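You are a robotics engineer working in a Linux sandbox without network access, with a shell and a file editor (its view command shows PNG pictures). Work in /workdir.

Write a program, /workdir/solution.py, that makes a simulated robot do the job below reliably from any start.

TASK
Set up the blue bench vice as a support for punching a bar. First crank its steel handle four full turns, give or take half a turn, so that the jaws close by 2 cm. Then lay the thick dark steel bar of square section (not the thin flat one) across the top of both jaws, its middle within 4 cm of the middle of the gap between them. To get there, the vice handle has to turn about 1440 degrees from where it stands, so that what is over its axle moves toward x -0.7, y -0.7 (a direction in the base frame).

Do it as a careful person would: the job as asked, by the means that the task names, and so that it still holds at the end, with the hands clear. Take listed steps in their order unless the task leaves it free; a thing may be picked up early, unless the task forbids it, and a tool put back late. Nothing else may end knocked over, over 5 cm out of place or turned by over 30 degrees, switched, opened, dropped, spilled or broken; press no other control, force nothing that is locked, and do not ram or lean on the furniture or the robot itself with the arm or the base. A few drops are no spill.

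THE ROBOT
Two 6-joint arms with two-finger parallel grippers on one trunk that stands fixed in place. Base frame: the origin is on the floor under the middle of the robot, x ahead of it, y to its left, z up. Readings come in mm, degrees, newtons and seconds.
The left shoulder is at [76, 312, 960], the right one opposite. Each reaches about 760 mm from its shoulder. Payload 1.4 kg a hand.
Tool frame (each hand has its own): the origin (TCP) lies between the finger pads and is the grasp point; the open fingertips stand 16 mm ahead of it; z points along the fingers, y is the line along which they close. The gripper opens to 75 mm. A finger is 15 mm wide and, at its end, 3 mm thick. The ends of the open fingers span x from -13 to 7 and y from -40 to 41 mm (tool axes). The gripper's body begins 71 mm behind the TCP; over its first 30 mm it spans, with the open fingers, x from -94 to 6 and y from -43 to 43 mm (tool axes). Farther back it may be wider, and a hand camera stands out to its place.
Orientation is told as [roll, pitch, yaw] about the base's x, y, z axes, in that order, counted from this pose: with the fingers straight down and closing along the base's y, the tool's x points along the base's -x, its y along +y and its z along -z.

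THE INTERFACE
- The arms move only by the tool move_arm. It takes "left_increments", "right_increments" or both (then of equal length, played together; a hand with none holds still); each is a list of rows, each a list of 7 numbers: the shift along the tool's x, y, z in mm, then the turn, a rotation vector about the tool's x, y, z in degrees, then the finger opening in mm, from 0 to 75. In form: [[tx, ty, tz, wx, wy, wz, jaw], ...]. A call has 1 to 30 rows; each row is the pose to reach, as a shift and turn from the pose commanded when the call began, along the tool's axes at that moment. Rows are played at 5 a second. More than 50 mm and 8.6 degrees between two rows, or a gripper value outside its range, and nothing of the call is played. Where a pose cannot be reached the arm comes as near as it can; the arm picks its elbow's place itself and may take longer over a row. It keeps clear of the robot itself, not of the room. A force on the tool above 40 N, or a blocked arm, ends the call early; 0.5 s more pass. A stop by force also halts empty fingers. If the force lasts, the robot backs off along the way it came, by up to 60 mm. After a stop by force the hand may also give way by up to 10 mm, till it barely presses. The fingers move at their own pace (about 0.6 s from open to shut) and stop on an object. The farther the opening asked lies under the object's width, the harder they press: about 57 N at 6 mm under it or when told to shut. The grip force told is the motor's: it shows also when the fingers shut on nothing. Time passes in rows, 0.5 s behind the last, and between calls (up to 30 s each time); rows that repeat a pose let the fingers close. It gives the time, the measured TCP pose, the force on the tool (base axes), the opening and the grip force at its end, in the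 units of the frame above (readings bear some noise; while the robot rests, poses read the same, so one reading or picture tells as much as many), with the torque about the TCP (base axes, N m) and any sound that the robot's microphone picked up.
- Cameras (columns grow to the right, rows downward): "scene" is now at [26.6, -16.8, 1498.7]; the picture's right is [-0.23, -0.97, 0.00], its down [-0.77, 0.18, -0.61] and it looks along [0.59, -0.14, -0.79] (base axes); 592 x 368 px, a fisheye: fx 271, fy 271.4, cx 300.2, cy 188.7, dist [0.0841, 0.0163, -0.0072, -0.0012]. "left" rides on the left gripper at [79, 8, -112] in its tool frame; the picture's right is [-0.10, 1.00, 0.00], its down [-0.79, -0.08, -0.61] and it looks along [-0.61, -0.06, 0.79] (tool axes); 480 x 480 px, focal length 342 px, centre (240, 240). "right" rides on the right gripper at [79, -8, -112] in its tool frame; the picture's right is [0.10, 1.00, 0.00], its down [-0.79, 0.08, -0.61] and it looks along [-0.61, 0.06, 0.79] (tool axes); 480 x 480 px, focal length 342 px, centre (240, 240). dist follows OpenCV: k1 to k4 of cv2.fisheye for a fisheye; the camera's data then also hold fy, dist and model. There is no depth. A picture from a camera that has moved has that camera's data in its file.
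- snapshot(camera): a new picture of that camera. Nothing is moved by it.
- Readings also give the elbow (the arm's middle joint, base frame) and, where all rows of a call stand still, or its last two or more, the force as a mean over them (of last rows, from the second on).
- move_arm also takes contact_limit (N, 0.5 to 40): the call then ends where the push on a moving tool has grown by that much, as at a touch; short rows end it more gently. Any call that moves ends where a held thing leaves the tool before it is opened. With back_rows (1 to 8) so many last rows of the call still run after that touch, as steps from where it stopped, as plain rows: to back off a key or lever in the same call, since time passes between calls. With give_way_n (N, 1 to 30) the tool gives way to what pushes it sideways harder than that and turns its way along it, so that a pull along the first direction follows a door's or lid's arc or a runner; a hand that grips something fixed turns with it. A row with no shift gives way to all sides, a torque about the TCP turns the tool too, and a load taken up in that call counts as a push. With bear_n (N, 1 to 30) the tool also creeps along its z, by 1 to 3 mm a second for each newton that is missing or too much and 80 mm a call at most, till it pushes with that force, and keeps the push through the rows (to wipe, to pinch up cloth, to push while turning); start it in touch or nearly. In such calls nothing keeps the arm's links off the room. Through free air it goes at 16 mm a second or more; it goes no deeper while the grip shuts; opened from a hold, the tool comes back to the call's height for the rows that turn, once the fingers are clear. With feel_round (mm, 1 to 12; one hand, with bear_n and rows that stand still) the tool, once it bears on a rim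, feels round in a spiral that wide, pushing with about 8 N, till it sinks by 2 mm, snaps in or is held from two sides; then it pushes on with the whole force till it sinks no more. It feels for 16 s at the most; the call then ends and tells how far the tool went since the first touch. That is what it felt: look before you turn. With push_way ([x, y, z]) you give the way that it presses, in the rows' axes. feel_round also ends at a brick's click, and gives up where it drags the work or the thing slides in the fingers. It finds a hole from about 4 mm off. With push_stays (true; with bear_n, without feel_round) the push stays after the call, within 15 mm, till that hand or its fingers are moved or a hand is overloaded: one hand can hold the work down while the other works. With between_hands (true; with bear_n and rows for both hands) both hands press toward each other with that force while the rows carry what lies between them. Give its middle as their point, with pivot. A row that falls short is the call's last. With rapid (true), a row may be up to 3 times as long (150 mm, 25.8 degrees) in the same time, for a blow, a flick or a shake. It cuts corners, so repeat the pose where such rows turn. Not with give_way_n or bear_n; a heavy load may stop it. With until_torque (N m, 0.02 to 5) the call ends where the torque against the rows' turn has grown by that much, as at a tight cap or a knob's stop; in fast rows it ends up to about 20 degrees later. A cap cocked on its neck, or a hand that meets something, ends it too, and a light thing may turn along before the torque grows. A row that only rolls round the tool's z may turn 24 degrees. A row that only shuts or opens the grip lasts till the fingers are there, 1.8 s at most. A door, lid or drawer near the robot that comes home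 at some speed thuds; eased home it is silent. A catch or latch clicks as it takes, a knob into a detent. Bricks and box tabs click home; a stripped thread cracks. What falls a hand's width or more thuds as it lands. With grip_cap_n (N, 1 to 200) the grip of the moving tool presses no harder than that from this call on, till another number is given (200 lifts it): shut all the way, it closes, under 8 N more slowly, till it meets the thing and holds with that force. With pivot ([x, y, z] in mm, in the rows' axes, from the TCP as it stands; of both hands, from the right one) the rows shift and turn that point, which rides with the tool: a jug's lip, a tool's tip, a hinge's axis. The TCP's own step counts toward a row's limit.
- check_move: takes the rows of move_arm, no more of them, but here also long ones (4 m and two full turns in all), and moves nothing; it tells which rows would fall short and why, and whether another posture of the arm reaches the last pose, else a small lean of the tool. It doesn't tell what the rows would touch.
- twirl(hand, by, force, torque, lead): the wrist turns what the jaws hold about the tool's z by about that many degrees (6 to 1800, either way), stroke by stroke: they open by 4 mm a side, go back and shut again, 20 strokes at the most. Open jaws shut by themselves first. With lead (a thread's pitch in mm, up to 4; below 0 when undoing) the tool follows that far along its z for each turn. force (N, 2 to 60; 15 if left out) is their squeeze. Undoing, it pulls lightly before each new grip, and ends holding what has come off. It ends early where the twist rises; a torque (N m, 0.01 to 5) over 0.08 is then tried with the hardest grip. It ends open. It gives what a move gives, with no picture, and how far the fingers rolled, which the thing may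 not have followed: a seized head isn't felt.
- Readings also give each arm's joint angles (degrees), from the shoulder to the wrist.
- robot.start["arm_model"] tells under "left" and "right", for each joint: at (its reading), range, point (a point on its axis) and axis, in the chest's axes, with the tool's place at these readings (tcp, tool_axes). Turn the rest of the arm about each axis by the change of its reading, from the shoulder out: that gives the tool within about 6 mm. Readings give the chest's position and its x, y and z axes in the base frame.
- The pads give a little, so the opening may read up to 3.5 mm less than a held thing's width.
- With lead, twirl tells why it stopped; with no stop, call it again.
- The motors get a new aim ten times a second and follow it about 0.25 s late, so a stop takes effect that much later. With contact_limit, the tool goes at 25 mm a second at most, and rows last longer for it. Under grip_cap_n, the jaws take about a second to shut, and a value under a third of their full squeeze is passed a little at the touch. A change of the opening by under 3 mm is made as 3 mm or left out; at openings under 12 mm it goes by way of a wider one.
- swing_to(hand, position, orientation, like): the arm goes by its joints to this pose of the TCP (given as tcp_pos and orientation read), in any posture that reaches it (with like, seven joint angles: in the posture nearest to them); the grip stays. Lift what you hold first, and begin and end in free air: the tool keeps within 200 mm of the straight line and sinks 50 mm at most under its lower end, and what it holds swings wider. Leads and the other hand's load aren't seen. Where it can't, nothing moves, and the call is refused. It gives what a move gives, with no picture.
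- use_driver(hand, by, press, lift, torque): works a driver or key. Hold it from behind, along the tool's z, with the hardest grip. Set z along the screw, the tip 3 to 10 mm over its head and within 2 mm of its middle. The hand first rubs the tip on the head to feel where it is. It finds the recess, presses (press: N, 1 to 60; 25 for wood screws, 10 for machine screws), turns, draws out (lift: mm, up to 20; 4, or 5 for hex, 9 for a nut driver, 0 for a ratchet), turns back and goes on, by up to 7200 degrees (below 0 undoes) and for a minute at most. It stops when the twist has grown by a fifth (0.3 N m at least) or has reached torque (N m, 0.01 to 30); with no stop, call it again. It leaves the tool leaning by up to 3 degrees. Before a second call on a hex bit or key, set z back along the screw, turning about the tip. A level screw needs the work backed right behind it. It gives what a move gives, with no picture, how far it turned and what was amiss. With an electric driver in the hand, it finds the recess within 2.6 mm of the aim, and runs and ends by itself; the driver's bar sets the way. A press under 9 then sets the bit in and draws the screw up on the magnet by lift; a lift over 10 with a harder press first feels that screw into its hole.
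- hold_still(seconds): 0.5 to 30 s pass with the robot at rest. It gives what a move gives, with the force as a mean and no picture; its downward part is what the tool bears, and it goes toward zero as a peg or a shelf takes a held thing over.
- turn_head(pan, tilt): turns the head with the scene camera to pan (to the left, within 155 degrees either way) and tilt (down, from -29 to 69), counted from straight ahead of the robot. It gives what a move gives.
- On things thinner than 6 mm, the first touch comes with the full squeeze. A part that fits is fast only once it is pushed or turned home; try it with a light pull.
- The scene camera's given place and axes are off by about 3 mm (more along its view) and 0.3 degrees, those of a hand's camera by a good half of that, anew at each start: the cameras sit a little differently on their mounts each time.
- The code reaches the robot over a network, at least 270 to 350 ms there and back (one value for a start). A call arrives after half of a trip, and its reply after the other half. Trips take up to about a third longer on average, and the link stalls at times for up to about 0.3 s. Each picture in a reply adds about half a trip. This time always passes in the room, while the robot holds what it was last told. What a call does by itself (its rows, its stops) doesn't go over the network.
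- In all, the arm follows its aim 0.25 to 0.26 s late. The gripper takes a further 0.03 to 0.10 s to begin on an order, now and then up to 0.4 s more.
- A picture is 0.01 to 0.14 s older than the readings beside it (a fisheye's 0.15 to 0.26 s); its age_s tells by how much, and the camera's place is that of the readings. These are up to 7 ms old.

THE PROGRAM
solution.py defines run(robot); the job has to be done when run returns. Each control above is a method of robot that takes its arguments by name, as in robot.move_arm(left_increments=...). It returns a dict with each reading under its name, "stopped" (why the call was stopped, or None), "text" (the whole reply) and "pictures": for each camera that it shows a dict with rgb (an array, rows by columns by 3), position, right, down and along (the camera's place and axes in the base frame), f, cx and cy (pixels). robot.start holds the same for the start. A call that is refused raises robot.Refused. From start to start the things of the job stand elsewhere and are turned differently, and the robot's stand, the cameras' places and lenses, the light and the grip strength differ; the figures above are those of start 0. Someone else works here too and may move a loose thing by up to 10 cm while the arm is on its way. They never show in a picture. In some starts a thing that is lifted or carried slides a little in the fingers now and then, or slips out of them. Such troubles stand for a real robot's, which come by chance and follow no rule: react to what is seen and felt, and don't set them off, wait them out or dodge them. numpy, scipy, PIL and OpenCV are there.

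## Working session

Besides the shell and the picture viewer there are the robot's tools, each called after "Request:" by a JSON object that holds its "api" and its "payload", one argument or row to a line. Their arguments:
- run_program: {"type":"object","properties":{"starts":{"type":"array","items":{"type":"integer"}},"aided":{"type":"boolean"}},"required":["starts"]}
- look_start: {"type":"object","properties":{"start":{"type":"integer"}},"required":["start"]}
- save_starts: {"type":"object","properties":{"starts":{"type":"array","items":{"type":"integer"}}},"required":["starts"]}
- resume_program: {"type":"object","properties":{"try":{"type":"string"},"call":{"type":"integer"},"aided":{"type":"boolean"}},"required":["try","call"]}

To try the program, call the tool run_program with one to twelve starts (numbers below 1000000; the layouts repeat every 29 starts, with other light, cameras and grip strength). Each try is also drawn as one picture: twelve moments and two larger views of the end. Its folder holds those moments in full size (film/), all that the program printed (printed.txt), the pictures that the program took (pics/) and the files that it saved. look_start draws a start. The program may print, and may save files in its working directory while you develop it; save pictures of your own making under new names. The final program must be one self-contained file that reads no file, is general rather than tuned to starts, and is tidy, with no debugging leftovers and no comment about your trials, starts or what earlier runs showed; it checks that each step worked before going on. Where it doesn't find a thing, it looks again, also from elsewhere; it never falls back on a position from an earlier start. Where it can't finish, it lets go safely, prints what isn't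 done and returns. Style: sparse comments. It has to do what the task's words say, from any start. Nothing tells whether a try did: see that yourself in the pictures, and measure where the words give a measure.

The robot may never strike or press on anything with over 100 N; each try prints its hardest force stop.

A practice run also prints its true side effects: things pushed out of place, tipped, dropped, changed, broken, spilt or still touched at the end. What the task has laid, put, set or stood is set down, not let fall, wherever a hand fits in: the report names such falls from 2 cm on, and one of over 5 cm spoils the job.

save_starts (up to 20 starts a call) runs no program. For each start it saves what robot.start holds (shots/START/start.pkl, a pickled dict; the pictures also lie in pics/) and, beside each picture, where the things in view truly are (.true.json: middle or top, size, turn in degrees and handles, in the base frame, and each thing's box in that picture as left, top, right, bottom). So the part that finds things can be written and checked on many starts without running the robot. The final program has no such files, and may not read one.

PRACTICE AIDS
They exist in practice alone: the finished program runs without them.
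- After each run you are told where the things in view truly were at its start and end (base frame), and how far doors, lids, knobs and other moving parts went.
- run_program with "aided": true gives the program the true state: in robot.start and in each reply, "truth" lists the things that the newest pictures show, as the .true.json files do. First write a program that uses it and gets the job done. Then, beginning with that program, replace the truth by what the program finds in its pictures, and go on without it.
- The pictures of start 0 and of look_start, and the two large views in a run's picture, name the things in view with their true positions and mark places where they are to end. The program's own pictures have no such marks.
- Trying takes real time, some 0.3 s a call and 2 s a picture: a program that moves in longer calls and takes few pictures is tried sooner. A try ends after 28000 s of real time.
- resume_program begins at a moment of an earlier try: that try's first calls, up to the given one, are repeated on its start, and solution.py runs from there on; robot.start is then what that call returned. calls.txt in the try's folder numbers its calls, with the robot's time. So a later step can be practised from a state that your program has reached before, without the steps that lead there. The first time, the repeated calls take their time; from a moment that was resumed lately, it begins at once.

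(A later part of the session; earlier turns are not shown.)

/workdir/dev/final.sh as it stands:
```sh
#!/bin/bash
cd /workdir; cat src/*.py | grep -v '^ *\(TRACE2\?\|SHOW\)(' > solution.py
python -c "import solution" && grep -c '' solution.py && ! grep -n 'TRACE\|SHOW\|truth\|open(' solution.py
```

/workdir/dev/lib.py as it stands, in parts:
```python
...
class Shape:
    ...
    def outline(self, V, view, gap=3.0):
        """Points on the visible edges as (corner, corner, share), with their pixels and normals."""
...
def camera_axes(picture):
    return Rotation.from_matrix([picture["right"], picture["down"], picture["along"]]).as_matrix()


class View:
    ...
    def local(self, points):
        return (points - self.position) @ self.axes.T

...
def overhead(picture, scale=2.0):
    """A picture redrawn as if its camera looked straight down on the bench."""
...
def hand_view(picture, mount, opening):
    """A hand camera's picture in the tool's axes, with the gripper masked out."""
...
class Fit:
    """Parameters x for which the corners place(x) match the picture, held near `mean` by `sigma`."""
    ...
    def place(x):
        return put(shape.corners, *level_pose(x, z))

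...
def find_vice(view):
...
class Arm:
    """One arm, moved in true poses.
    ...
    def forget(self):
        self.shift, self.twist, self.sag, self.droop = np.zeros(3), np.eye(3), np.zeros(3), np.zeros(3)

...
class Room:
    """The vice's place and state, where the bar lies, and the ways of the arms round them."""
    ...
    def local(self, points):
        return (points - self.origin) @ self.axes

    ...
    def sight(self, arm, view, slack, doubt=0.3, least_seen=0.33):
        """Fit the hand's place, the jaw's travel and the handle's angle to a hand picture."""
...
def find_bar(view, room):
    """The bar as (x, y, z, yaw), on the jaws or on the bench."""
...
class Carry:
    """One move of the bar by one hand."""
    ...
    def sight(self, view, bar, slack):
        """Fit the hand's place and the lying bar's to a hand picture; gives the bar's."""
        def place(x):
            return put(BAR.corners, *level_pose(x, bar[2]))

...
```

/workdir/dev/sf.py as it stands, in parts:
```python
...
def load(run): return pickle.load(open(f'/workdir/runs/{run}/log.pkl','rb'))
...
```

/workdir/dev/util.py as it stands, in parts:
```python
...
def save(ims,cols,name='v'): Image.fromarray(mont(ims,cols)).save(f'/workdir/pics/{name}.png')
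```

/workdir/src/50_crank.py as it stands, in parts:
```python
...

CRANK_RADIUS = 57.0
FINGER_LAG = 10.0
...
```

Request:
{"api": "run_program", "payload": {
  "starts": [4017,4016,4029,4003,4009],
  "aided": true
}}

```text
start 4017: the program ran to its end; ended at 132 s after 47 calls; force stops 0; side effects: none; picture: runs/030_start4017/film.png
truly, at the start (base frame, mm): vice handle middle [549.0, 101.0, 810.0], turned to -0.0 degrees (shut 0.0, open 2448.0); square steel bar middle [534.0, -272.0, 771.0], turned -29.0 degrees; vice jaw middle [610.0, 41.0, 825.0], slid to -0.0 (shut 0.0, open 34.0); work gloves middle [375.0, 659.0, 973.0], turned 35.0 degrees; top tool cabinet drawer middle [218.0, 714.0, 872.0], slid to 0.0 (shut 0.0, open 375.0); second tool cabinet drawer middle [218.0, 714.0, 779.0], slid to 0.0 (shut 0.0, open 375.0); ear defenders middle [212.0, 849.0, 1001.0], turned -25.0 degrees; third tool cabinet drawer middle [218.0, 714.0, 685.0], slid to 0.0 (shut 0.0, open 375.0)
truly, at the end (base frame, mm): vice handle middle [554.0, 97.0, 810.0], turned to 419.5 degrees (shut 0.0, open 2448.0); square steel bar middle [534.0, -272.0, 771.0], turned -29.0 degrees; vice jaw middle [614.0, 36.0, 825.0], slid to 5.8 (shut 0.0, open 34.0); open tin of paste wax middle [813.0, 106.0, 769.0], turned -45.0 degrees; foam waxing pad middle [884.0, 191.0, 776.0]; spanner middle [842.0, -92.0, 764.0], turned 30.0 degrees
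truly, parts that move: vice handle turns from 0 (shut) to 2448 (open) degrees: -0 at the start, -0 to 419.5 on the way, 419.5 at the end; vice jaw slides from 0 (shut) to 34 (open) mm: -0 at the start, -0 to 5.8 on the way, 5.8 at the end; top tool cabinet drawer slides from 0 (shut) to 375 (open) mm: 0 at the start, 0 to 0 on the way, 0 at the end; second tool cabinet drawer slides from 0 (shut) to 375 (open) mm: 0 at the start, 0 to 0 on the way, 0 at the end; third tool cabinet drawer slides from 0 (shut) to 375 (open) mm: 0 at the start, 0 to 0 on the way, 0 at the end
left
[[ 11  31  69 113 149 181 220 230 256 283 299 317 334 351]
 [ 49  48  50  55  61  58  52  54  57  60  59  57  55  53]
 [ 51  49  49  52  58  57  61  58  59  61  59  57  54  51]
 [  3   3   7   6   3   3   0   3   2   1   0   1   1   1]
 [ -1   2   5   5   4   4  -3   3   3   1  -1   1   0  -1]
 [ 74  68  68  70  69  69  69  72  64  63  65  69  64  76]]

start 4016: the program ran to its end; ended at 122 s after 46 calls; force stops 0; side effects: none; picture: runs/030_start4016/film.png
truly, at the start (base frame, mm): vice handle middle [510.0, -217.0, 810.0], turned to -0.0 degrees (shut 0.0, open 2448.0); square steel bar middle [232.0, -390.0, 771.0], turned -74.0 degrees; vice jaw middle [510.0, -303.0, 825.0], slid to -0.0 (shut 0.0, open 34.0); steel base plate middle [450.0, -670.0, 765.0], turned -90.0 degrees
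truly, at the end (base frame, mm): vice handle middle [510.0, -223.0, 810.0], turned to 403.4 degrees (shut 0.0, open 2448.0); square steel bar middle [232.0, -390.0, 771.0], turned -74.0 degrees; vice jaw middle [510.0, -309.0, 825.0], slid to 5.6 (shut 0.0, open 34.0); open tin of paste wax middle [700.0, -400.0, 769.0], turned -90.0 degrees; foam waxing pad middle [810.0, -390.0, 776.0]; spanner middle [580.0, -560.0, 764.0], turned -15.0 degrees
truly, parts that move: vice handle turns from 0 (shut) to 2448 (open) degrees: -0 at the start, -0 to 403.4 on the way, 403.4 at the end; vice jaw slides from 0 (shut) to 34 (open) mm: -0 at the start, -0 to 5.6 on the way, 5.6 at the end
right
[[  2  35  66  97 132 153 184 204 209 230 264 303 331]
 [ 62  62  59  55  56  56  58  52  60  51  50  54  61]
 [ 61  59  56  53  57  57  58  53  61  52  53  56  65]
 [ -1  -2  -2  -3   3   5   7   2   7   2   2   1  -1]
 [ -5  -5  -6  -6   3   5   6   2   6   1   0  -1  -2]
 [ 72  59  60  66  68  67  62  64  63  66  67  63  69]]

start 4029: the program ran to its end; ended at 112 s after 44 calls; force stops 0; side effects: none; picture: runs/030_start4029/film.png
truly, at the start (base frame, mm): vice handle middle [317.0, 510.0, 810.0], turned to -0.0 degrees (shut 0.0, open 2448.0); square steel bar middle [490.0, 241.0, 771.0], turned -180.0 degrees; vice jaw middle [403.0, 510.0, 825.0], slid to -0.0 (shut 0.0, open 34.0); open tin of paste wax middle [500.0, 700.0, 769.0], turned 0.0 degrees
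truly, at the end (base frame, mm): vice handle middle [323.0, 510.0, 810.0], turned to 406.6 degrees (shut 0.0, open 2448.0); square steel bar middle [490.0, 241.0, 771.0], turned -180.0 degrees; vice jaw middle [409.0, 510.0, 825.0], slid to 5.6 (shut 0.0, open 34.0); open tin of paste wax middle [500.0, 700.0, 769.0], turned 0.0 degrees; foam waxing pad middle [490.0, 810.0, 776.0]; spanner middle [660.0, 580.0, 764.0], turned 75.0 degrees
truly, parts that move: vice handle turns from 0 (shut) to 2448 (open) degrees: -0 at the start, -0 to 406.6 on the way, 406.6 at the end; vice jaw slides from 0 (shut) to 34 (open) mm: -0 at the start, -0 to 5.6 on the way, 5.6 at the end
left
[[ 28  58  93 123 157 190 210 219 244 278 296 326 357]
 [ 60  58  55  54  57  59  57  53  51  55  56  56  57]
 [ 61  57  53  53  58  59  58  55  51  59  59  57  57]
 [  4   2   3   3   2   2   2   1   1   3   2   3   3]
 [  3   0   1   1   1   1   0  -1  -2   4   4   2   3]
 [ 78  74  74  74  76  72  66  64  62  73  72  66  74]]

start 4003: the program ran to its end; ended at 126 s after 47 calls; force stops 0; side effects: none; picture: runs/030_start4003/film.png
truly, at the start (base frame, mm): vice handle middle [549.0, 172.0, 810.0], turned to -0.0 degrees (shut 0.0, open 2448.0); square steel bar middle [552.0, -24.0, 771.0], turned 153.0 degrees; vice jaw middle [610.0, 111.0, 825.0], slid to -0.0 (shut 0.0, open 34.0)
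truly, at the end (base frame, mm): vice handle middle [554.0, 168.0, 810.0], turned to 417.8 degrees (shut 0.0, open 2448.0); square steel bar middle [552.0, -24.0, 771.0], turned 153.0 degrees; vice jaw middle [614.0, 107.0, 825.0], slid to 5.8 (shut 0.0, open 34.0); open tin of paste wax middle [813.0, 177.0, 769.0], turned -45.0 degrees; foam waxing pad middle [884.0, 262.0, 776.0]; spanner middle [842.0, -21.0, 764.0], turned 30.0 degrees
truly, parts that move: vice handle turns from 0 (shut) to 2448 (open) degrees: -0 at the start, -0 to 417.8 on the way, 417.8 at the end; vice jaw slides from 0 (shut) to 34 (open) mm: -0 at the start, -0 to 5.8 on the way, 5.8 at the end; top tool cabinet drawer slides from 0 (shut) to 375 (open) mm: 0 at the start, 0 to 0 on the way, 0 at the end; second tool cabinet drawer slides from 0 (shut) to 375 (open) mm: 0 at the start, 0 to 0 on the way, 0 at the end
left
[[ 23  59  94 132 163 197 222 227 255 282 301 315 331 354]
 [ 55  57  57  57  56  52  63  52  51  58  60  57  55  53]
 [ 59  59  54  54  52  50  62  53  52  58  61  60  56  54]
 [  6   9   7   3   2   1  -4   2   2   1   1   1   1   3]
 [  2   7   6   2   2   1  -4   2   1   0  -2   1  -1  -4]
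 [ 74  62  64  64  68  69  67  67  63  60  57  65  58  83]]

start 4009: the program ran to its end; ended at 123 s after 46 calls; force stops 0; side effects: none; picture: runs/030_start4009/film.png
truly, at the start (base frame, mm): vice handle middle [585.0, 136.0, 810.0], turned to -0.0 degrees (shut 0.0, open 2448.0); square steel bar middle [511.0, -180.0, 771.0], turned -30.0 degrees; vice jaw middle [646.0, 76.0, 825.0], slid to -0.0 (shut 0.0, open 34.0); work gloves middle [410.0, 694.0, 973.0], turned 35.0 degrees; top tool cabinet drawer middle [254.0, 749.0, 872.0], slid to 0.0 (shut 0.0, open 375.0); second tool cabinet drawer middle [254.0, 749.0, 779.0], slid to 0.0 (shut 0.0, open 375.0); ear defenders middle [247.0, 884.0, 1001.0], turned -25.0 degrees; third tool cabinet drawer middle [254.0, 749.0, 685.0], slid to 0.0 (shut 0.0, open 375.0)
truly, at the end (base frame, mm): vice handle middle [589.0, 132.0, 810.0], turned to 404.5 degrees (shut 0.0, open 2448.0); square steel bar middle [511.0, -180.0, 771.0], turned -30.0 degrees; vice jaw middle [650.0, 72.0, 825.0], slid to 5.6 (shut 0.0, open 34.0); open tin of paste wax middle [849.0, 141.0, 769.0], turned -45.0 degrees; foam waxing pad middle [919.0, 226.0, 776.0]; spanner middle [877.0, -57.0, 764.0], turned 30.0 degrees
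truly, parts that move: vice handle turns from 0 (shut) to 2448 (open) degrees: -0 at the start, -0 to 404.5 on the way, 404.5 at the end; vice jaw slides from 0 (shut) to 34 (open) mm: -0 at the start, -0 to 5.6 on the way, 5.6 at the end; top tool cabinet drawer slides from 0 (shut) to 375 (open) mm: 0 at the start, 0 to 0 on the way, 0 at the end; second tool cabinet drawer slides from 0 (shut) to 375 (open) mm: 0 at the start, 0 to 0 on the way, 0 at the end; third tool cabinet drawer slides from 0 (shut) to 375 (open) mm: 0 at the start, 0 to 0 on the way, 0 at the end
left
[[ 25  52  93 137 161 186 208 220 248 279 302 324 341 360]
 [ 53  51  49  58  62  58  56  53  50  57  63  61  59  55]
 [ 54  50  47  59  60  60  58  56  51  56  62  61  57  56]
 [  2   3   5   6   5   3   1   3   3   2   0   0   0   2]
 [ -1   2   3   7   6   4   1   2   2   2  -1   1  -2  -3]
 [ 71  62  64  66  72  68  67  65  64  62  63  73  64  82]]
```

```bash
cd /workdir && sed -i 's/^CRANK_RADIUS = 57.0/CRANK_RADIUS = 54.0/' src/50_crank.py && bash dev/final.sh && cp solution.py dev/final_v5.py && python - <<'E'
from PIL import Image, ImageDraw
import glob,os
rows=[]
for r in ('026_start4002','027_start4019'):
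    fs=sorted(glob.glob(f'runs/{r}/pics/*.png')); sc=[i for i,f in enumerate(fs) if 'scene' in f]
    fs=[f for f in fs[sc[2]:] if 'scene' not in f]; print(r,[os.path.basename(f)[:-4] for f in sorted(glob.glob(f'runs/{r}/pics/*.png'))[sc[2]:]]); rows+=[fs[:8],fs[8:16]]
im=Image.new('RGB',(8*200,4*200))
for j,fs in enumerate(rows):
    for i,f in enumerate(fs):
        t=Image.open(f).convert('RGB').resize((200,200),Image.LANCZOS); ImageDraw.Draw(t).text((3,3),os.path.basename(f)[:-4],fill='yellow'); im.paste(t,(200*i,200*j))
im.save('/tmp/a.png')
E
```

```text
1387
026_start4002 ['094_scene', '097_right', '101_right', '109_right', '112_right', '124_scene', '126_left', '129_left', '135_left', '146_left', '149_left', '161_scene', '163_left', '166_left', '170_left', '178_left', '181_left', '192_left']
027_start4019 ['095_scene', '097_left', '100_left', '105_left', '117_left', '120_left', '133_scene', '135_left', '138_left', '142_left', '153_left', '157_left', '169_left']
```

View /tmp/a.png

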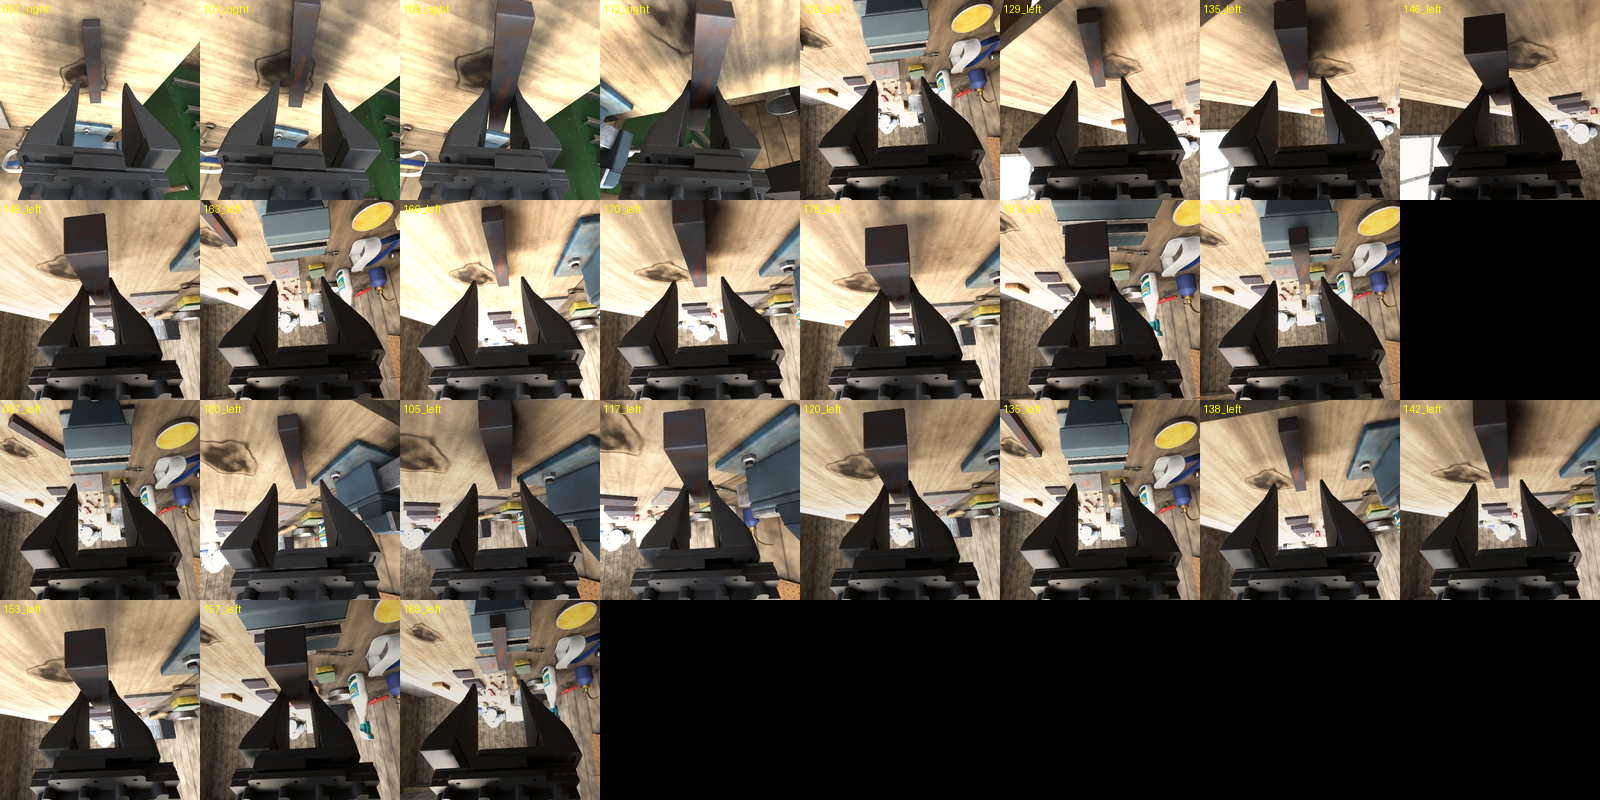

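Request:
{"api": "run_program", "payload": {
  "starts": [5032,5033,5034,5035,5036,5037,5038,5039,5040,5041,5042,5043]
}}

```text
start 5032: the program ran to its end; ended at 281 s after 134 calls; force stops 0; side effects: none; picture: runs/031_start5032/film.png
truly, at the start (base frame, mm): vice handle middle [549.0, 101.0, 810.0], turned to -0.0 degrees (shut 0.0, open 2448.0); square steel bar middle [534.0, -272.0, 771.0], turned -29.0 degrees; vice jaw middle [610.0, 41.0, 825.0], slid to -0.0 (shut 0.0, open 34.0); work gloves middle [375.0, 659.0, 973.0], turned 35.0 degrees; top tool cabinet drawer middle [218.0, 714.0, 872.0], slid to 0.0 (shut 0.0, open 375.0); second tool cabinet drawer middle [218.0, 714.0, 779.0], slid to 0.0 (shut 0.0, open 375.0); third tool cabinet drawer middle [218.0, 714.0, 685.0], slid to 0.0 (shut 0.0, open 375.0)
truly, at the end (base frame, mm): vice handle middle [564.0, 87.0, 810.0], turned to 1438.9 degrees (shut 0.0, open 2448.0); square steel bar middle [620.0, 37.0, 899.0], turned -44.0 degrees; vice jaw middle [624.0, 26.0, 825.0], slid to 20.0 (shut 0.0, open 34.0); work gloves middle [375.0, 659.0, 973.0], turned 35.0 degrees; top tool cabinet drawer middle [218.0, 714.0, 872.0], slid to 0.0 (shut 0.0, open 375.0); second tool cabinet drawer middle [218.0, 714.0, 779.0], slid to 0.0 (shut 0.0, open 375.0); third tool cabinet drawer middle [218.0, 714.0, 685.0], slid to 0.0 (shut 0.0, open 375.0)
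truly, parts that move: vice handle turns from 0 (shut) to 2448 (open) degrees: -0 at the start, -0 to 1438.9 on the way, 1438.9 at the end; vice jaw slides from 0 (shut) to 34 (open) mm: -0 at the start, -0 to 20 on the way, 20 at the end; top tool cabinet drawer slides from 0 (shut) to 375 (open) mm: 0 at the start, 0 to 0 on the way, 0 at the end; second tool cabinet drawer slides from 0 (shut) to 375 (open) mm: 0 at the start, 0 to 0 on the way, 0 at the end; third tool cabinet drawer slides from 0 (shut) to 375 (open) mm: 0 at the start, 0 to 0 on the way, 0 at the end
Done: the jaws are closed by 4 turns and the bar lies across them.

start 5033: the program ran to its end; ended at 272 s after 127 calls; force stops 0; side effects: none; picture: runs/031_start5033/film.png
truly, at the start (base frame, mm): vice handle middle [585.0, 136.0, 810.0], turned to -0.0 degrees (shut 0.0, open 2448.0); square steel bar middle [588.0, -160.0, 771.0], turned -15.0 degrees; vice jaw middle [646.0, 76.0, 825.0], slid to -0.0 (shut 0.0, open 34.0)
truly, at the end (base frame, mm): vice handle middle [599.0, 122.0, 810.0], turned to 1435.9 degrees (shut 0.0, open 2448.0); square steel bar middle [657.0, 66.0, 899.0], turned -44.0 degrees; vice jaw middle [660.0, 62.0, 825.0], slid to 19.9 (shut 0.0, open 34.0); work gloves middle [410.0, 694.0, 973.0], turned 35.0 degrees; top tool cabinet drawer middle [254.0, 749.0, 872.0], slid to 0.0 (shut 0.0, open 375.0); second tool cabinet drawer middle [254.0, 749.0, 779.0], slid to 0.0 (shut 0.0, open 375.0)
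truly, parts that move: vice handle turns from 0 (shut) to 2448 (open) degrees: -0 at the start, -0 to 1435.9 on the way, 1435.9 at the end; vice jaw slides from 0 (shut) to 34 (open) mm: -0 at the start, -0 to 19.9 on the way, 19.9 at the end; top tool cabinet drawer slides from 0 (shut) to 375 (open) mm: 0 at the start, 0 to 0 on the way, 0 at the end; second tool cabinet drawer slides from 0 (shut) to 375 (open) mm: 0 at the start, 0 to 0 on the way, 0 at the end
Done: the jaws are closed by 4 turns and the bar lies across them.

start 5034: the program ran to its end; ended at 221 s after 106 calls; force stops 0; side effects: none; picture: runs/031_start5034/film.png
truly, at the start (base frame, mm): vice handle middle [550.0, 172.0, 810.0], turned to -0.0 degrees (shut 0.0, open 2448.0); square steel bar middle [572.0, -42.0, 771.0], turned -12.0 degrees; vice jaw middle [610.0, 111.0, 825.0], slid to -0.0 (shut 0.0, open 34.0)
truly, at the end (base frame, mm): vice handle middle [564.0, 158.0, 810.0], turned to 1437.7 degrees (shut 0.0, open 2448.0); square steel bar middle [622.0, 100.0, 899.0], turned -47.0 degrees; vice jaw middle [624.0, 97.0, 825.0], slid to 20.0 (shut 0.0, open 34.0); work gloves middle [375.0, 729.0, 973.0], turned 35.0 degrees; top tool cabinet drawer middle [219.0, 784.0, 872.0], slid to 0.0 (shut 0.0, open 375.0); second tool cabinet drawer middle [219.0, 784.0, 779.0], slid to 0.0 (shut 0.0, open 375.0)
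truly, parts that move: vice handle turns from 0 (shut) to 2448 (open) degrees: -0 at the start, -0 to 1437.7 on the way, 1437.7 at the end; vice jaw slides from 0 (shut) to 34 (open) mm: -0 at the start, -0 to 20 on the way, 20 at the end; top tool cabinet drawer slides from 0 (shut) to 375 (open) mm: 0 at the start, 0 to 0 on the way, 0 at the end; second tool cabinet drawer slides from 0 (shut) to 375 (open) mm: 0 at the start, 0 to 0 on the way, 0 at the end
Done: the jaws are closed by 4 turns and the bar lies across them.

start 5035: the program ran to its end; ended at 257 s after 128 calls; force stops 0; side effects: none; picture: runs/031_start5035/film.png
truly, at the start (base frame, mm): vice handle middle [514.0, 136.0, 810.0], turned to -0.0 degrees (shut 0.0, open 2448.0); square steel bar middle [513.0, -223.0, 771.0], turned 117.0 degrees; vice jaw middle [575.0, 76.0, 825.0], slid to -0.0 (shut 0.0, open 34.0); work gloves middle [340.0, 694.0, 973.0], turned 35.0 degrees; top tool cabinet drawer middle [183.0, 749.0, 872.0], slid to 0.0 (shut 0.0, open 375.0); second tool cabinet drawer middle [183.0, 749.0, 779.0], slid to 0.0 (shut 0.0, open 375.0); ear defenders middle [177.0, 884.0, 1001.0], turned -25.0 degrees; third tool cabinet drawer middle [183.0, 749.0, 685.0], slid to 0.0 (shut 0.0, open 375.0)
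truly, at the end (base frame, mm): vice handle middle [528.0, 122.0, 810.0], turned to 1446.9 degrees (shut 0.0, open 2448.0); square steel bar middle [579.0, 70.0, 899.0], turned 134.0 degrees; vice jaw middle [589.0, 61.0, 825.0], slid to 20.1 (shut 0.0, open 34.0); work gloves middle [340.0, 694.0, 973.0], turned 35.0 degrees; top tool cabinet drawer middle [183.0, 749.0, 872.0], slid to 0.0 (shut 0.0, open 375.0); ear defenders middle [177.0, 884.0, 1001.0], turned -25.0 degrees; second tool cabinet drawer middle [183.0, 749.0, 779.0], slid to 0.0 (shut 0.0, open 375.0)
truly, parts that move: vice handle turns from 0 (shut) to 2448 (open) degrees: -0 at the start, -0 to 1446.9 on the way, 1446.9 at the end; vice jaw slides from 0 (shut) to 34 (open) mm: -0 at the start, -0 to 20.1 on the way, 20.1 at the end; top tool cabinet drawer slides from 0 (shut) to 375 (open) mm: 0 at the start, 0 to 0 on the way, 0 at the end; second tool cabinet drawer slides from 0 (shut) to 375 (open) mm: 0 at the start, 0 to 0 on the way, 0 at the end; third tool cabinet drawer slides from 0 (shut) to 375 (open) mm: 0 at the start, 0 to 0 on the way, 0 at the end
Done: the jaws are closed by 4 turns and the bar lies across them.

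start 5036: the program ran to its end; ended at 466 s after 208 calls; force stops 0; side effects: none; picture: runs/031_start5036/film.png
truly, at the start (base frame, mm): vice handle middle [585.0, 207.0, 810.0], turned to -0.0 degrees (shut 0.0, open 2448.0); square steel bar middle [663.0, -7.0, 771.0], turned 128.0 degrees; vice jaw middle [646.0, 147.0, 825.0], slid to -0.0 (shut 0.0, open 34.0)
truly, at the end (base frame, mm): vice handle middle [599.0, 193.0, 810.0], turned to 1433.7 degrees (shut 0.0, open 2448.0); square steel bar middle [663.0, -7.0, 771.0], turned 128.0 degrees; vice jaw middle [660.0, 133.0, 825.0], slid to 19.9 (shut 0.0, open 34.0); work gloves middle [410.0, 765.0, 973.0], turned 35.0 degrees; top tool cabinet drawer middle [254.0, 820.0, 872.0], slid to 0.0 (shut 0.0, open 375.0)
truly, parts that move: vice handle turns from 0 (shut) to 2448 (open) degrees: -0 at the start, -0 to 1433.7 on the way, 1433.7 at the end; vice jaw slides from 0 (shut) to 34 (open) mm: -0 at the start, -0 to 19.9 on the way, 19.9 at the end; top tool cabinet drawer slides from 0 (shut) to 375 (open) mm: 0 at the start, 0 to 0 on the way, 0 at the end; second tool cabinet drawer slides from 0 (shut) to 375 (open) mm: 0 at the start, 0 to 0 on the way, 0 at the end
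Trying again: the bar is no longer where it was seen
Trying again: the bar is no longer under the hand
Trying again: the bar is no longer where it was seen
Trying again: the bar is no longer where it was seen
Trying again: the bar is no longer where it was seen
Trying again: the bar is no longer where it was seen
Trying again: the bar is no longer where it was seen
Trying again: the bar is no longer where it was seen
Trying again: the bar is no longer where it was seen
Trying again: the bar is no longer where it was seen
Not done: the bar isn't laid (the bar doesn't lie across the middle of the jaws).

start 5037: the program ran to its end; ended at 280 s after 134 calls; force stops 0; side effects: none; picture: runs/031_start5037/film.png
truly, at the start (base frame, mm): vice handle middle [585.0, 137.0, 810.0], turned to -0.0 degrees (shut 0.0, open 2448.0); square steel bar middle [545.0, -206.0, 771.0], turned 4.0 degrees; vice jaw middle [646.0, 76.0, 825.0], slid to -0.0 (shut 0.0, open 34.0); work gloves middle [410.0, 694.0, 973.0], turned 35.0 degrees; top tool cabinet drawer middle [254.0, 749.0, 872.0], slid to 0.0 (shut 0.0, open 375.0); second tool cabinet drawer middle [254.0, 749.0, 779.0], slid to 0.0 (shut 0.0, open 375.0); third tool cabinet drawer middle [254.0, 749.0, 685.0], slid to 0.0 (shut 0.0, open 375.0)
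truly, at the end (base frame, mm): vice handle middle [599.0, 123.0, 810.0], turned to 1437.3 degrees (shut 0.0, open 2448.0); square steel bar middle [653.0, 69.0, 899.0], turned -39.0 degrees; vice jaw middle [660.0, 62.0, 825.0], slid to 20.0 (shut 0.0, open 34.0); work gloves middle [410.0, 694.0, 973.0], turned 35.0 degrees; top tool cabinet drawer middle [254.0, 749.0, 872.0], slid to 0.0 (shut 0.0, open 375.0); ear defenders middle [247.0, 884.0, 1001.0], turned -25.0 degrees; second tool cabinet drawer middle [254.0, 749.0, 779.0], slid to 0.0 (shut 0.0, open 375.0)
truly, parts that move: vice handle turns from 0 (shut) to 2448 (open) degrees: -0 at the start, -0 to 1437.3 on the way, 1437.3 at the end; vice jaw slides from 0 (shut) to 34 (open) mm: -0 at the start, -0 to 20 on the way, 20 at the end; top tool cabinet drawer slides from 0 (shut) to 375 (open) mm: 0 at the start, 0 to 0 on the way, 0 at the end; second tool cabinet drawer slides from 0 (shut) to 375 (open) mm: 0 at the start, 0 to 0 on the way, 0 at the end; third tool cabinet drawer slides from 0 (shut) to 375 (open) mm: 0 at the start, 0 to 0 on the way, 0 at the end
Done: the jaws are closed by 4 turns and the bar lies across them.

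start 5038: the program ran to its end; ended at 275 s after 133 calls; force stops 0; side effects: none; picture: runs/031_start5038/film.png
truly, at the start (base frame, mm): vice handle middle [550.0, 172.0, 810.0], turned to -0.0 degrees (shut 0.0, open 2448.0); square steel bar middle [512.0, -211.0, 771.0], turned 103.0 degrees; vice jaw middle [610.0, 111.0, 825.0], slid to -0.0 (shut 0.0, open 34.0)
truly, at the end (base frame, mm): vice handle middle [564.0, 158.0, 810.0], turned to 1443.8 degrees (shut 0.0, open 2448.0); square steel bar middle [617.0, 104.0, 899.0], turned 133.0 degrees; vice jaw middle [624.0, 97.0, 825.0], slid to 20.1 (shut 0.0, open 34.0); work gloves middle [375.0, 729.0, 973.0], turned 35.0 degrees; top tool cabinet drawer middle [219.0, 784.0, 872.0], slid to 0.0 (shut 0.0, open 375.0); second tool cabinet drawer middle [219.0, 784.0, 779.0], slid to 0.0 (shut 0.0, open 375.0)
truly, parts that move: vice handle turns from 0 (shut) to 2448 (open) degrees: -0 at the start, -0 to 1443.8 on the way, 1443.8 at the end; vice jaw slides from 0 (shut) to 34 (open) mm: -0 at the start, -0 to 20.1 on the way, 20.1 at the end; top tool cabinet drawer slides from 0 (shut) to 375 (open) mm: 0 at the start, 0 to 0 on the way, 0 at the end; second tool cabinet drawer slides from 0 (shut) to 375 (open) mm: 0 at the start, 0 to 0 on the way, 0 at the end
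Done: the jaws are closed by 4 turns and the bar lies across them.

start 5039: the program ran to its end; ended at 280 s after 133 calls; force stops 0; side effects: none; picture: runs/031_start5039/film.png
truly, at the start (base frame, mm): vice handle middle [585.0, 137.0, 810.0], turned to -0.0 degrees (shut 0.0, open 2448.0); square steel bar middle [569.0, -189.0, 771.0], turned -125.0 degrees; vice jaw middle [646.0, 76.0, 825.0], slid to -0.0 (shut 0.0, open 34.0)
truly, at the end (base frame, mm): vice handle middle [599.0, 122.0, 810.0], turned to 1438.3 degrees (shut 0.0, open 2448.0); square steel bar middle [656.0, 68.0, 899.0], turned 134.0 degrees; vice jaw middle [660.0, 62.0, 825.0], slid to 20.0 (shut 0.0, open 34.0); work gloves middle [410.0, 694.0, 973.0], turned 35.0 degrees; top tool cabinet drawer middle [254.0, 749.0, 872.0], slid to 0.0 (shut 0.0, open 375.0); ear defenders middle [247.0, 884.0, 1001.0], turned -25.0 degrees; second tool cabinet drawer middle [254.0, 749.0, 779.0], slid to 0.0 (shut 0.0, open 375.0)
truly, parts that move: vice handle turns from 0 (shut) to 2448 (open) degrees: -0 at the start, -0 to 1438.3 on the way, 1438.3 at the end; vice jaw slides from 0 (shut) to 34 (open) mm: -0 at the start, -0 to 20 on the way, 20 at the end; top tool cabinet drawer slides from 0 (shut) to 375 (open) mm: 0 at the start, 0 to 0 on the way, 0 at the end; second tool cabinet drawer slides from 0 (shut) to 375 (open) mm: 0 at the start, 0 to 0 on the way, 0 at the end
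Done: the jaws are closed by 4 turns and the bar lies across them.

start 5040: the program ran to its end; ended at 282 s after 133 calls; force stops 0; side effects: none; picture: runs/031_start5040/film.png
truly, at the start (base frame, mm): vice handle middle [620.0, 101.0, 810.0], turned to -0.0 degrees (shut 0.0, open 2448.0); square steel bar middle [557.0, -230.0, 771.0], turned 168.0 degrees; vice jaw middle [681.0, 41.0, 825.0], slid to -0.0 (shut 0.0, open 34.0)
truly, at the end (base frame, mm): vice handle middle [634.0, 87.0, 810.0], turned to 1437.8 degrees (shut 0.0, open 2448.0); square steel bar middle [693.0, 26.0, 899.0], turned 133.0 degrees; vice jaw middle [695.0, 26.0, 825.0], slid to 20.0 (shut 0.0, open 34.0); top tool cabinet drawer middle [289.0, 714.0, 872.0], slid to 0.0 (shut 0.0, open 375.0); work gloves middle [446.0, 659.0, 973.0], turned 35.0 degrees; ear defenders middle [283.0, 849.0, 1001.0], turned -25.0 degrees; second tool cabinet drawer middle [289.0, 714.0, 779.0], slid to 0.0 (shut 0.0, open 375.0)
truly, parts that move: vice handle turns from 0 (shut) to 2448 (open) degrees: -0 at the start, -0 to 1437.8 on the way, 1437.8 at the end; vice jaw slides from 0 (shut) to 34 (open) mm: -0 at the start, -0 to 20 on the way, 20 at the end; top tool cabinet drawer slides from 0 (shut) to 375 (open) mm: 0 at the start, 0 to 0 on the way, 0 at the end; second tool cabinet drawer slides from 0 (shut) to 375 (open) mm: 0 at the start, 0 to 0 on the way, 0 at the end
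Done: the jaws are closed by 4 turns and the bar lies across them.

start 5041: the program ran to its end; ended at 267 s after 129 calls; force stops 0; side effects: none; picture: runs/031_start5041/film.png
truly, at the start (base frame, mm): vice handle middle [585.0, 137.0, 810.0], turned to -0.0 degrees (shut 0.0, open 2448.0); square steel bar middle [596.0, -230.0, 771.0], turned 113.0 degrees; vice jaw middle [646.0, 76.0, 825.0], slid to -0.0 (shut 0.0, open 34.0)
truly, at the end (base frame, mm): vice handle middle [599.0, 123.0, 810.0], turned to 1437.4 degrees (shut 0.0, open 2448.0); square steel bar middle [651.0, 70.0, 899.0], turned 135.0 degrees; vice jaw middle [660.0, 62.0, 825.0], slid to 20.0 (shut 0.0, open 34.0); work gloves middle [410.0, 694.0, 973.0], turned 35.0 degrees; top tool cabinet drawer middle [254.0, 749.0, 872.0], slid to 0.0 (shut 0.0, open 375.0); second tool cabinet drawer middle [254.0, 749.0, 779.0], slid to 0.0 (shut 0.0, open 375.0)
truly, parts that move: vice handle turns from 0 (shut) to 2448 (open) degrees: -0 at the start, -0 to 1437.4 on the way, 1437.4 at the end; vice jaw slides from 0 (shut) to 34 (open) mm: -0 at the start, -0 to 20 on the way, 20 at the end; top tool cabinet drawer slides from 0 (shut) to 375 (open) mm: 0 at the start, 0 to 0 on the way, 0 at the end; second tool cabinet drawer slides from 0 (shut) to 375 (open) mm: 0 at the start, 0 to 0 on the way, 0 at the end
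Done: the jaws are closed by 4 turns and the bar lies across them.

start 5042: the program ran to its end; ended at 279 s after 131 calls; force stops 0; side effects: none; picture: runs/031_start5042/film.png
truly, at the start (base frame, mm): vice handle middle [549.0, 172.0, 810.0], turned to -0.0 degrees (shut 0.0, open 2448.0); square steel bar middle [486.0, -139.0, 771.0], turned -131.0 degrees; vice jaw middle [610.0, 111.0, 825.0], slid to -0.0 (shut 0.0, open 34.0); work gloves middle [375.0, 730.0, 973.0], turned 35.0 degrees; top tool cabinet drawer middle [218.0, 784.0, 872.0], slid to 0.0 (shut 0.0, open 375.0); second tool cabinet drawer middle [218.0, 784.0, 779.0], slid to 0.0 (shut 0.0, open 375.0); ear defenders middle [212.0, 919.0, 1001.0], turned -25.0 degrees
truly, at the end (base frame, mm): vice handle middle [564.0, 158.0, 810.0], turned to 1445.3 degrees (shut 0.0, open 2448.0); square steel bar middle [616.0, 105.0, 899.0], turned 134.0 degrees; vice jaw middle [624.0, 97.0, 825.0], slid to 20.1 (shut 0.0, open 34.0); work gloves middle [375.0, 730.0, 973.0], turned 35.0 degrees; top tool cabinet drawer middle [218.0, 784.0, 872.0], slid to 0.0 (shut 0.0, open 375.0); second tool cabinet drawer middle [218.0, 784.0, 779.0], slid to 0.0 (shut 0.0, open 375.0)
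truly, parts that move: vice handle turns from 0 (shut) to 2448 (open) degrees: -0 at the start, -0 to 1445.3 on the way, 1445.3 at the end; vice jaw slides from 0 (shut) to 34 (open) mm: -0 at the start, -0 to 20.1 on the way, 20.1 at the end; top tool cabinet drawer slides from 0 (shut) to 375 (open) mm: 0 at the start, 0 to 0 on the way, 0 at the end; second tool cabinet drawer slides from 0 (shut) to 375 (open) mm: 0 at the start, 0 to 0 on the way, 0 at the end
Done: the jaws are closed by 4 turns and the bar lies across them.

start 5043: the program ran to its end; ended at 201 s after 100 calls; force stops 0; side effects: none; picture: runs/031_start5043/film.png
truly, at the start (base frame, mm): vice handle middle [479.0, 172.0, 810.0], turned to -0.0 degrees (shut 0.0, open 2448.0); square steel bar middle [415.0, -98.0, 771.0], turned -65.0 degrees; vice jaw middle [539.0, 111.0, 825.0], slid to -0.0 (shut 0.0, open 34.0); work gloves middle [304.0, 730.0, 973.0], turned 35.0 degrees; top tool cabinet drawer middle [148.0, 784.0, 872.0], slid to 0.0 (shut 0.0, open 375.0); second tool cabinet drawer middle [148.0, 784.0, 779.0], slid to 0.0 (shut 0.0, open 375.0); ear defenders middle [141.0, 919.0, 1001.0], turned -25.0 degrees
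truly, at the end (base frame, mm): vice handle middle [493.0, 158.0, 810.0], turned to 1445.9 degrees (shut 0.0, open 2448.0); square steel bar middle [548.0, 102.0, 899.0], turned -46.0 degrees; vice jaw middle [554.0, 97.0, 825.0], slid to 20.1 (shut 0.0, open 34.0); work gloves middle [304.0, 730.0, 973.0], turned 35.0 degrees; top tool cabinet drawer middle [148.0, 784.0, 872.0], slid to 0.0 (shut 0.0, open 375.0); ear defenders middle [141.0, 919.0, 1001.0], turned -25.0 degrees; second tool cabinet drawer middle [148.0, 784.0, 779.0], slid to 0.0 (shut 0.0, open 375.0)
truly, parts that move: vice handle turns from 0 (shut) to 2448 (open) degrees: -0 at the start, -0 to 1445.9 on the way, 1445.9 at the end; vice jaw slides from 0 (shut) to 34 (open) mm: -0 at the start, -0 to 20.1 on the way, 20.1 at the end; top tool cabinet drawer slides from 0 (shut) to 375 (open) mm: 0 at the start, 0 to 0 on the way, 0 at the end; second tool cabinet drawer slides from 0 (shut) to 375 (open) mm: 0 at the start, 0 to 0 on the way, 0 at the end
Done: the jaws are closed by 4 turns and the bar lies across them.
```

```bash
cd /workdir && cat > dev/replay2.py <<'E'
import sys,json,pickle,glob,os,numpy as np,cv2,importlib
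from PIL import Image
sys.path.insert(0,'/workdir/dev')
S=importlib.import_module(sys.argv[1])
np.set_printoptions(precision=1,suppress=True,linewidth=200)
run='runs/031_start5036'
def pic(n):
    d=json.load(open(f'{run}/pics/{n}.json')); d['rgb']=np.array(Image.open(f'{run}/pics/{n}.png').convert('RGB')); return d
start,L,F=pickle.load(open('runs/025_start3029/log.pkl','rb'))
class Rb: pass
rb=Rb(); rb.start=start
arms={s:S.Arm(rb,s) for s in ('left','right')}
names=[os.path.basename(f)[:-4] for f in sorted(glob.glob(run+'/pics/*.png'))]
sc=[i for i,n in enumerate(names) if 'scene' in n]
room=S.Room(*S.find_vice(S.overhead(pic(names[sc[1]]))).x); room.travel=20; room.angle=1440
last={}
_r=S.Fit.retried
def rr(s,c): last['f']=_r(s,c); return last['f']
S.Fit.retried=rr
ims=[]
for n in names[sc[2]:sc[2]+int(sys.argv[2])]:
    d=pic(n)
    if 'scene' in n:
        bar=S.find_bar(S.overhead(d),room); print(n,bar); [a.forget() for a in arms.values()]; continue
    arm=arms[n[4:]]; R=S.camera_axes(d).T@arm.mount[0]; arm.R=R; arm.p=np.array(d['position'])-R@arm.mount[1]
    v=S.hand_view(d,arm.mount,46); r=S.Carry(room,arm).sight(v,bar,1.0); f=last['f']
    print('  ',n,r is not None,f.x,'e%.2f c%.2f seen%.2f st%.2f'%(f.edges,f.contrast,f.seen,f.stretch))
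    im=d['rgb'].copy()
    for u in f.shape.outline(v.local(f.place(f.x)),v,8)[1]: cv2.circle(im,tuple(int(x) for x in u),1,(0,255,0),-1)
    ims.append(im)
Image.fromarray(np.vstack([np.hstack([i[:360] for i in ims[k:k+3]]) for k in (0,3)])).save('/tmp/a.png')
E
python dev/replay2.py final_v5 18
```

```text
095_scene [667.9  -1.3 771.  -51.2]
   098_left False [  6.  -14.   -1.4  -6.4  -3.2   5.4 670.8   0.2 -55. ] e0.45 c0.88 seen0.88 st4.61
   100_left False [ -3.3  -9.3  -6.3  -7.2 -22.6   2.6 671.1   8.8 -49.8] e0.43 c0.42 seen0.73 st4.62
   103_left False [ -3.3  -7.3  -5.7 -12.3 -17.1   3.7 673.4   6.3 -51.7] e0.41 c0.82 seen1.00 st4.00
110_scene [668.   -1.3 771.  -51.2]
   112_left False [  5.8 -13.6  -1.3  -6.4  -2.1   5.  670.8  -0.4 -54.9] e0.43 c0.31 seen0.90 st4.48
   115_left False [ -0.4   7.5  -0.8  -4.3 -18.3   7.2 669.9   6.9 -55.3] e0.36 c0.96 seen0.67 st3.56
   119_left False [-13.9  -3.3  -5.3 -17.9 -10.3  18.3 675.9   3.3 -45.8] e0.28 c0.79 seen0.97 st5.70
126_scene [667.9  -1.9 771.  -51.4]
   128_left False [  5.5 -12.8  -0.8  -4.4  -3.4   5.3 669.8  -0.4 -54.6] e0.42 c0.33 seen0.89 st4.17
   131_left False [ -1.9   7.6  -0.7  -8.2 -13.   10.3 671.5   3.9 -54.3] e0.32 c1.02 seen0.74 st3.33
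   133_left False [ -5.2  -3.   -5.9 -16.8 -14.6  20.8 675.3   4.6 -50.8] e0.39 c0.85 seen1.00 st4.47
140_scene [667.9  -1.9 771.  -51.5]
   142_left False [  4.9 -13.7  -0.9  -5.4  -2.3   4.4 670.3  -0.8 -54.9] e0.42 c0.72 seen0.88 st4.34
   145_left False [ -4.9  -9.   -6.6  -4.7 -22.1   2.  670.    8.  -49.4] e0.42 c0.46 seen0.73 st4.64
   147_left False [ -2.3  -7.9  -5.8 -12.4 -18.2   2.8 673.4   6.2 -52.2] e0.43 c0.77 seen1.00 st4.13
155_scene [668.   -1.4 771.  -51.1]
   159_left False [  5.4 -12.3  -0.8  -6.   -0.4   3.1 670.7  -1.2 -54.5] e0.41 c1.14 seen1.00 st4.03
```

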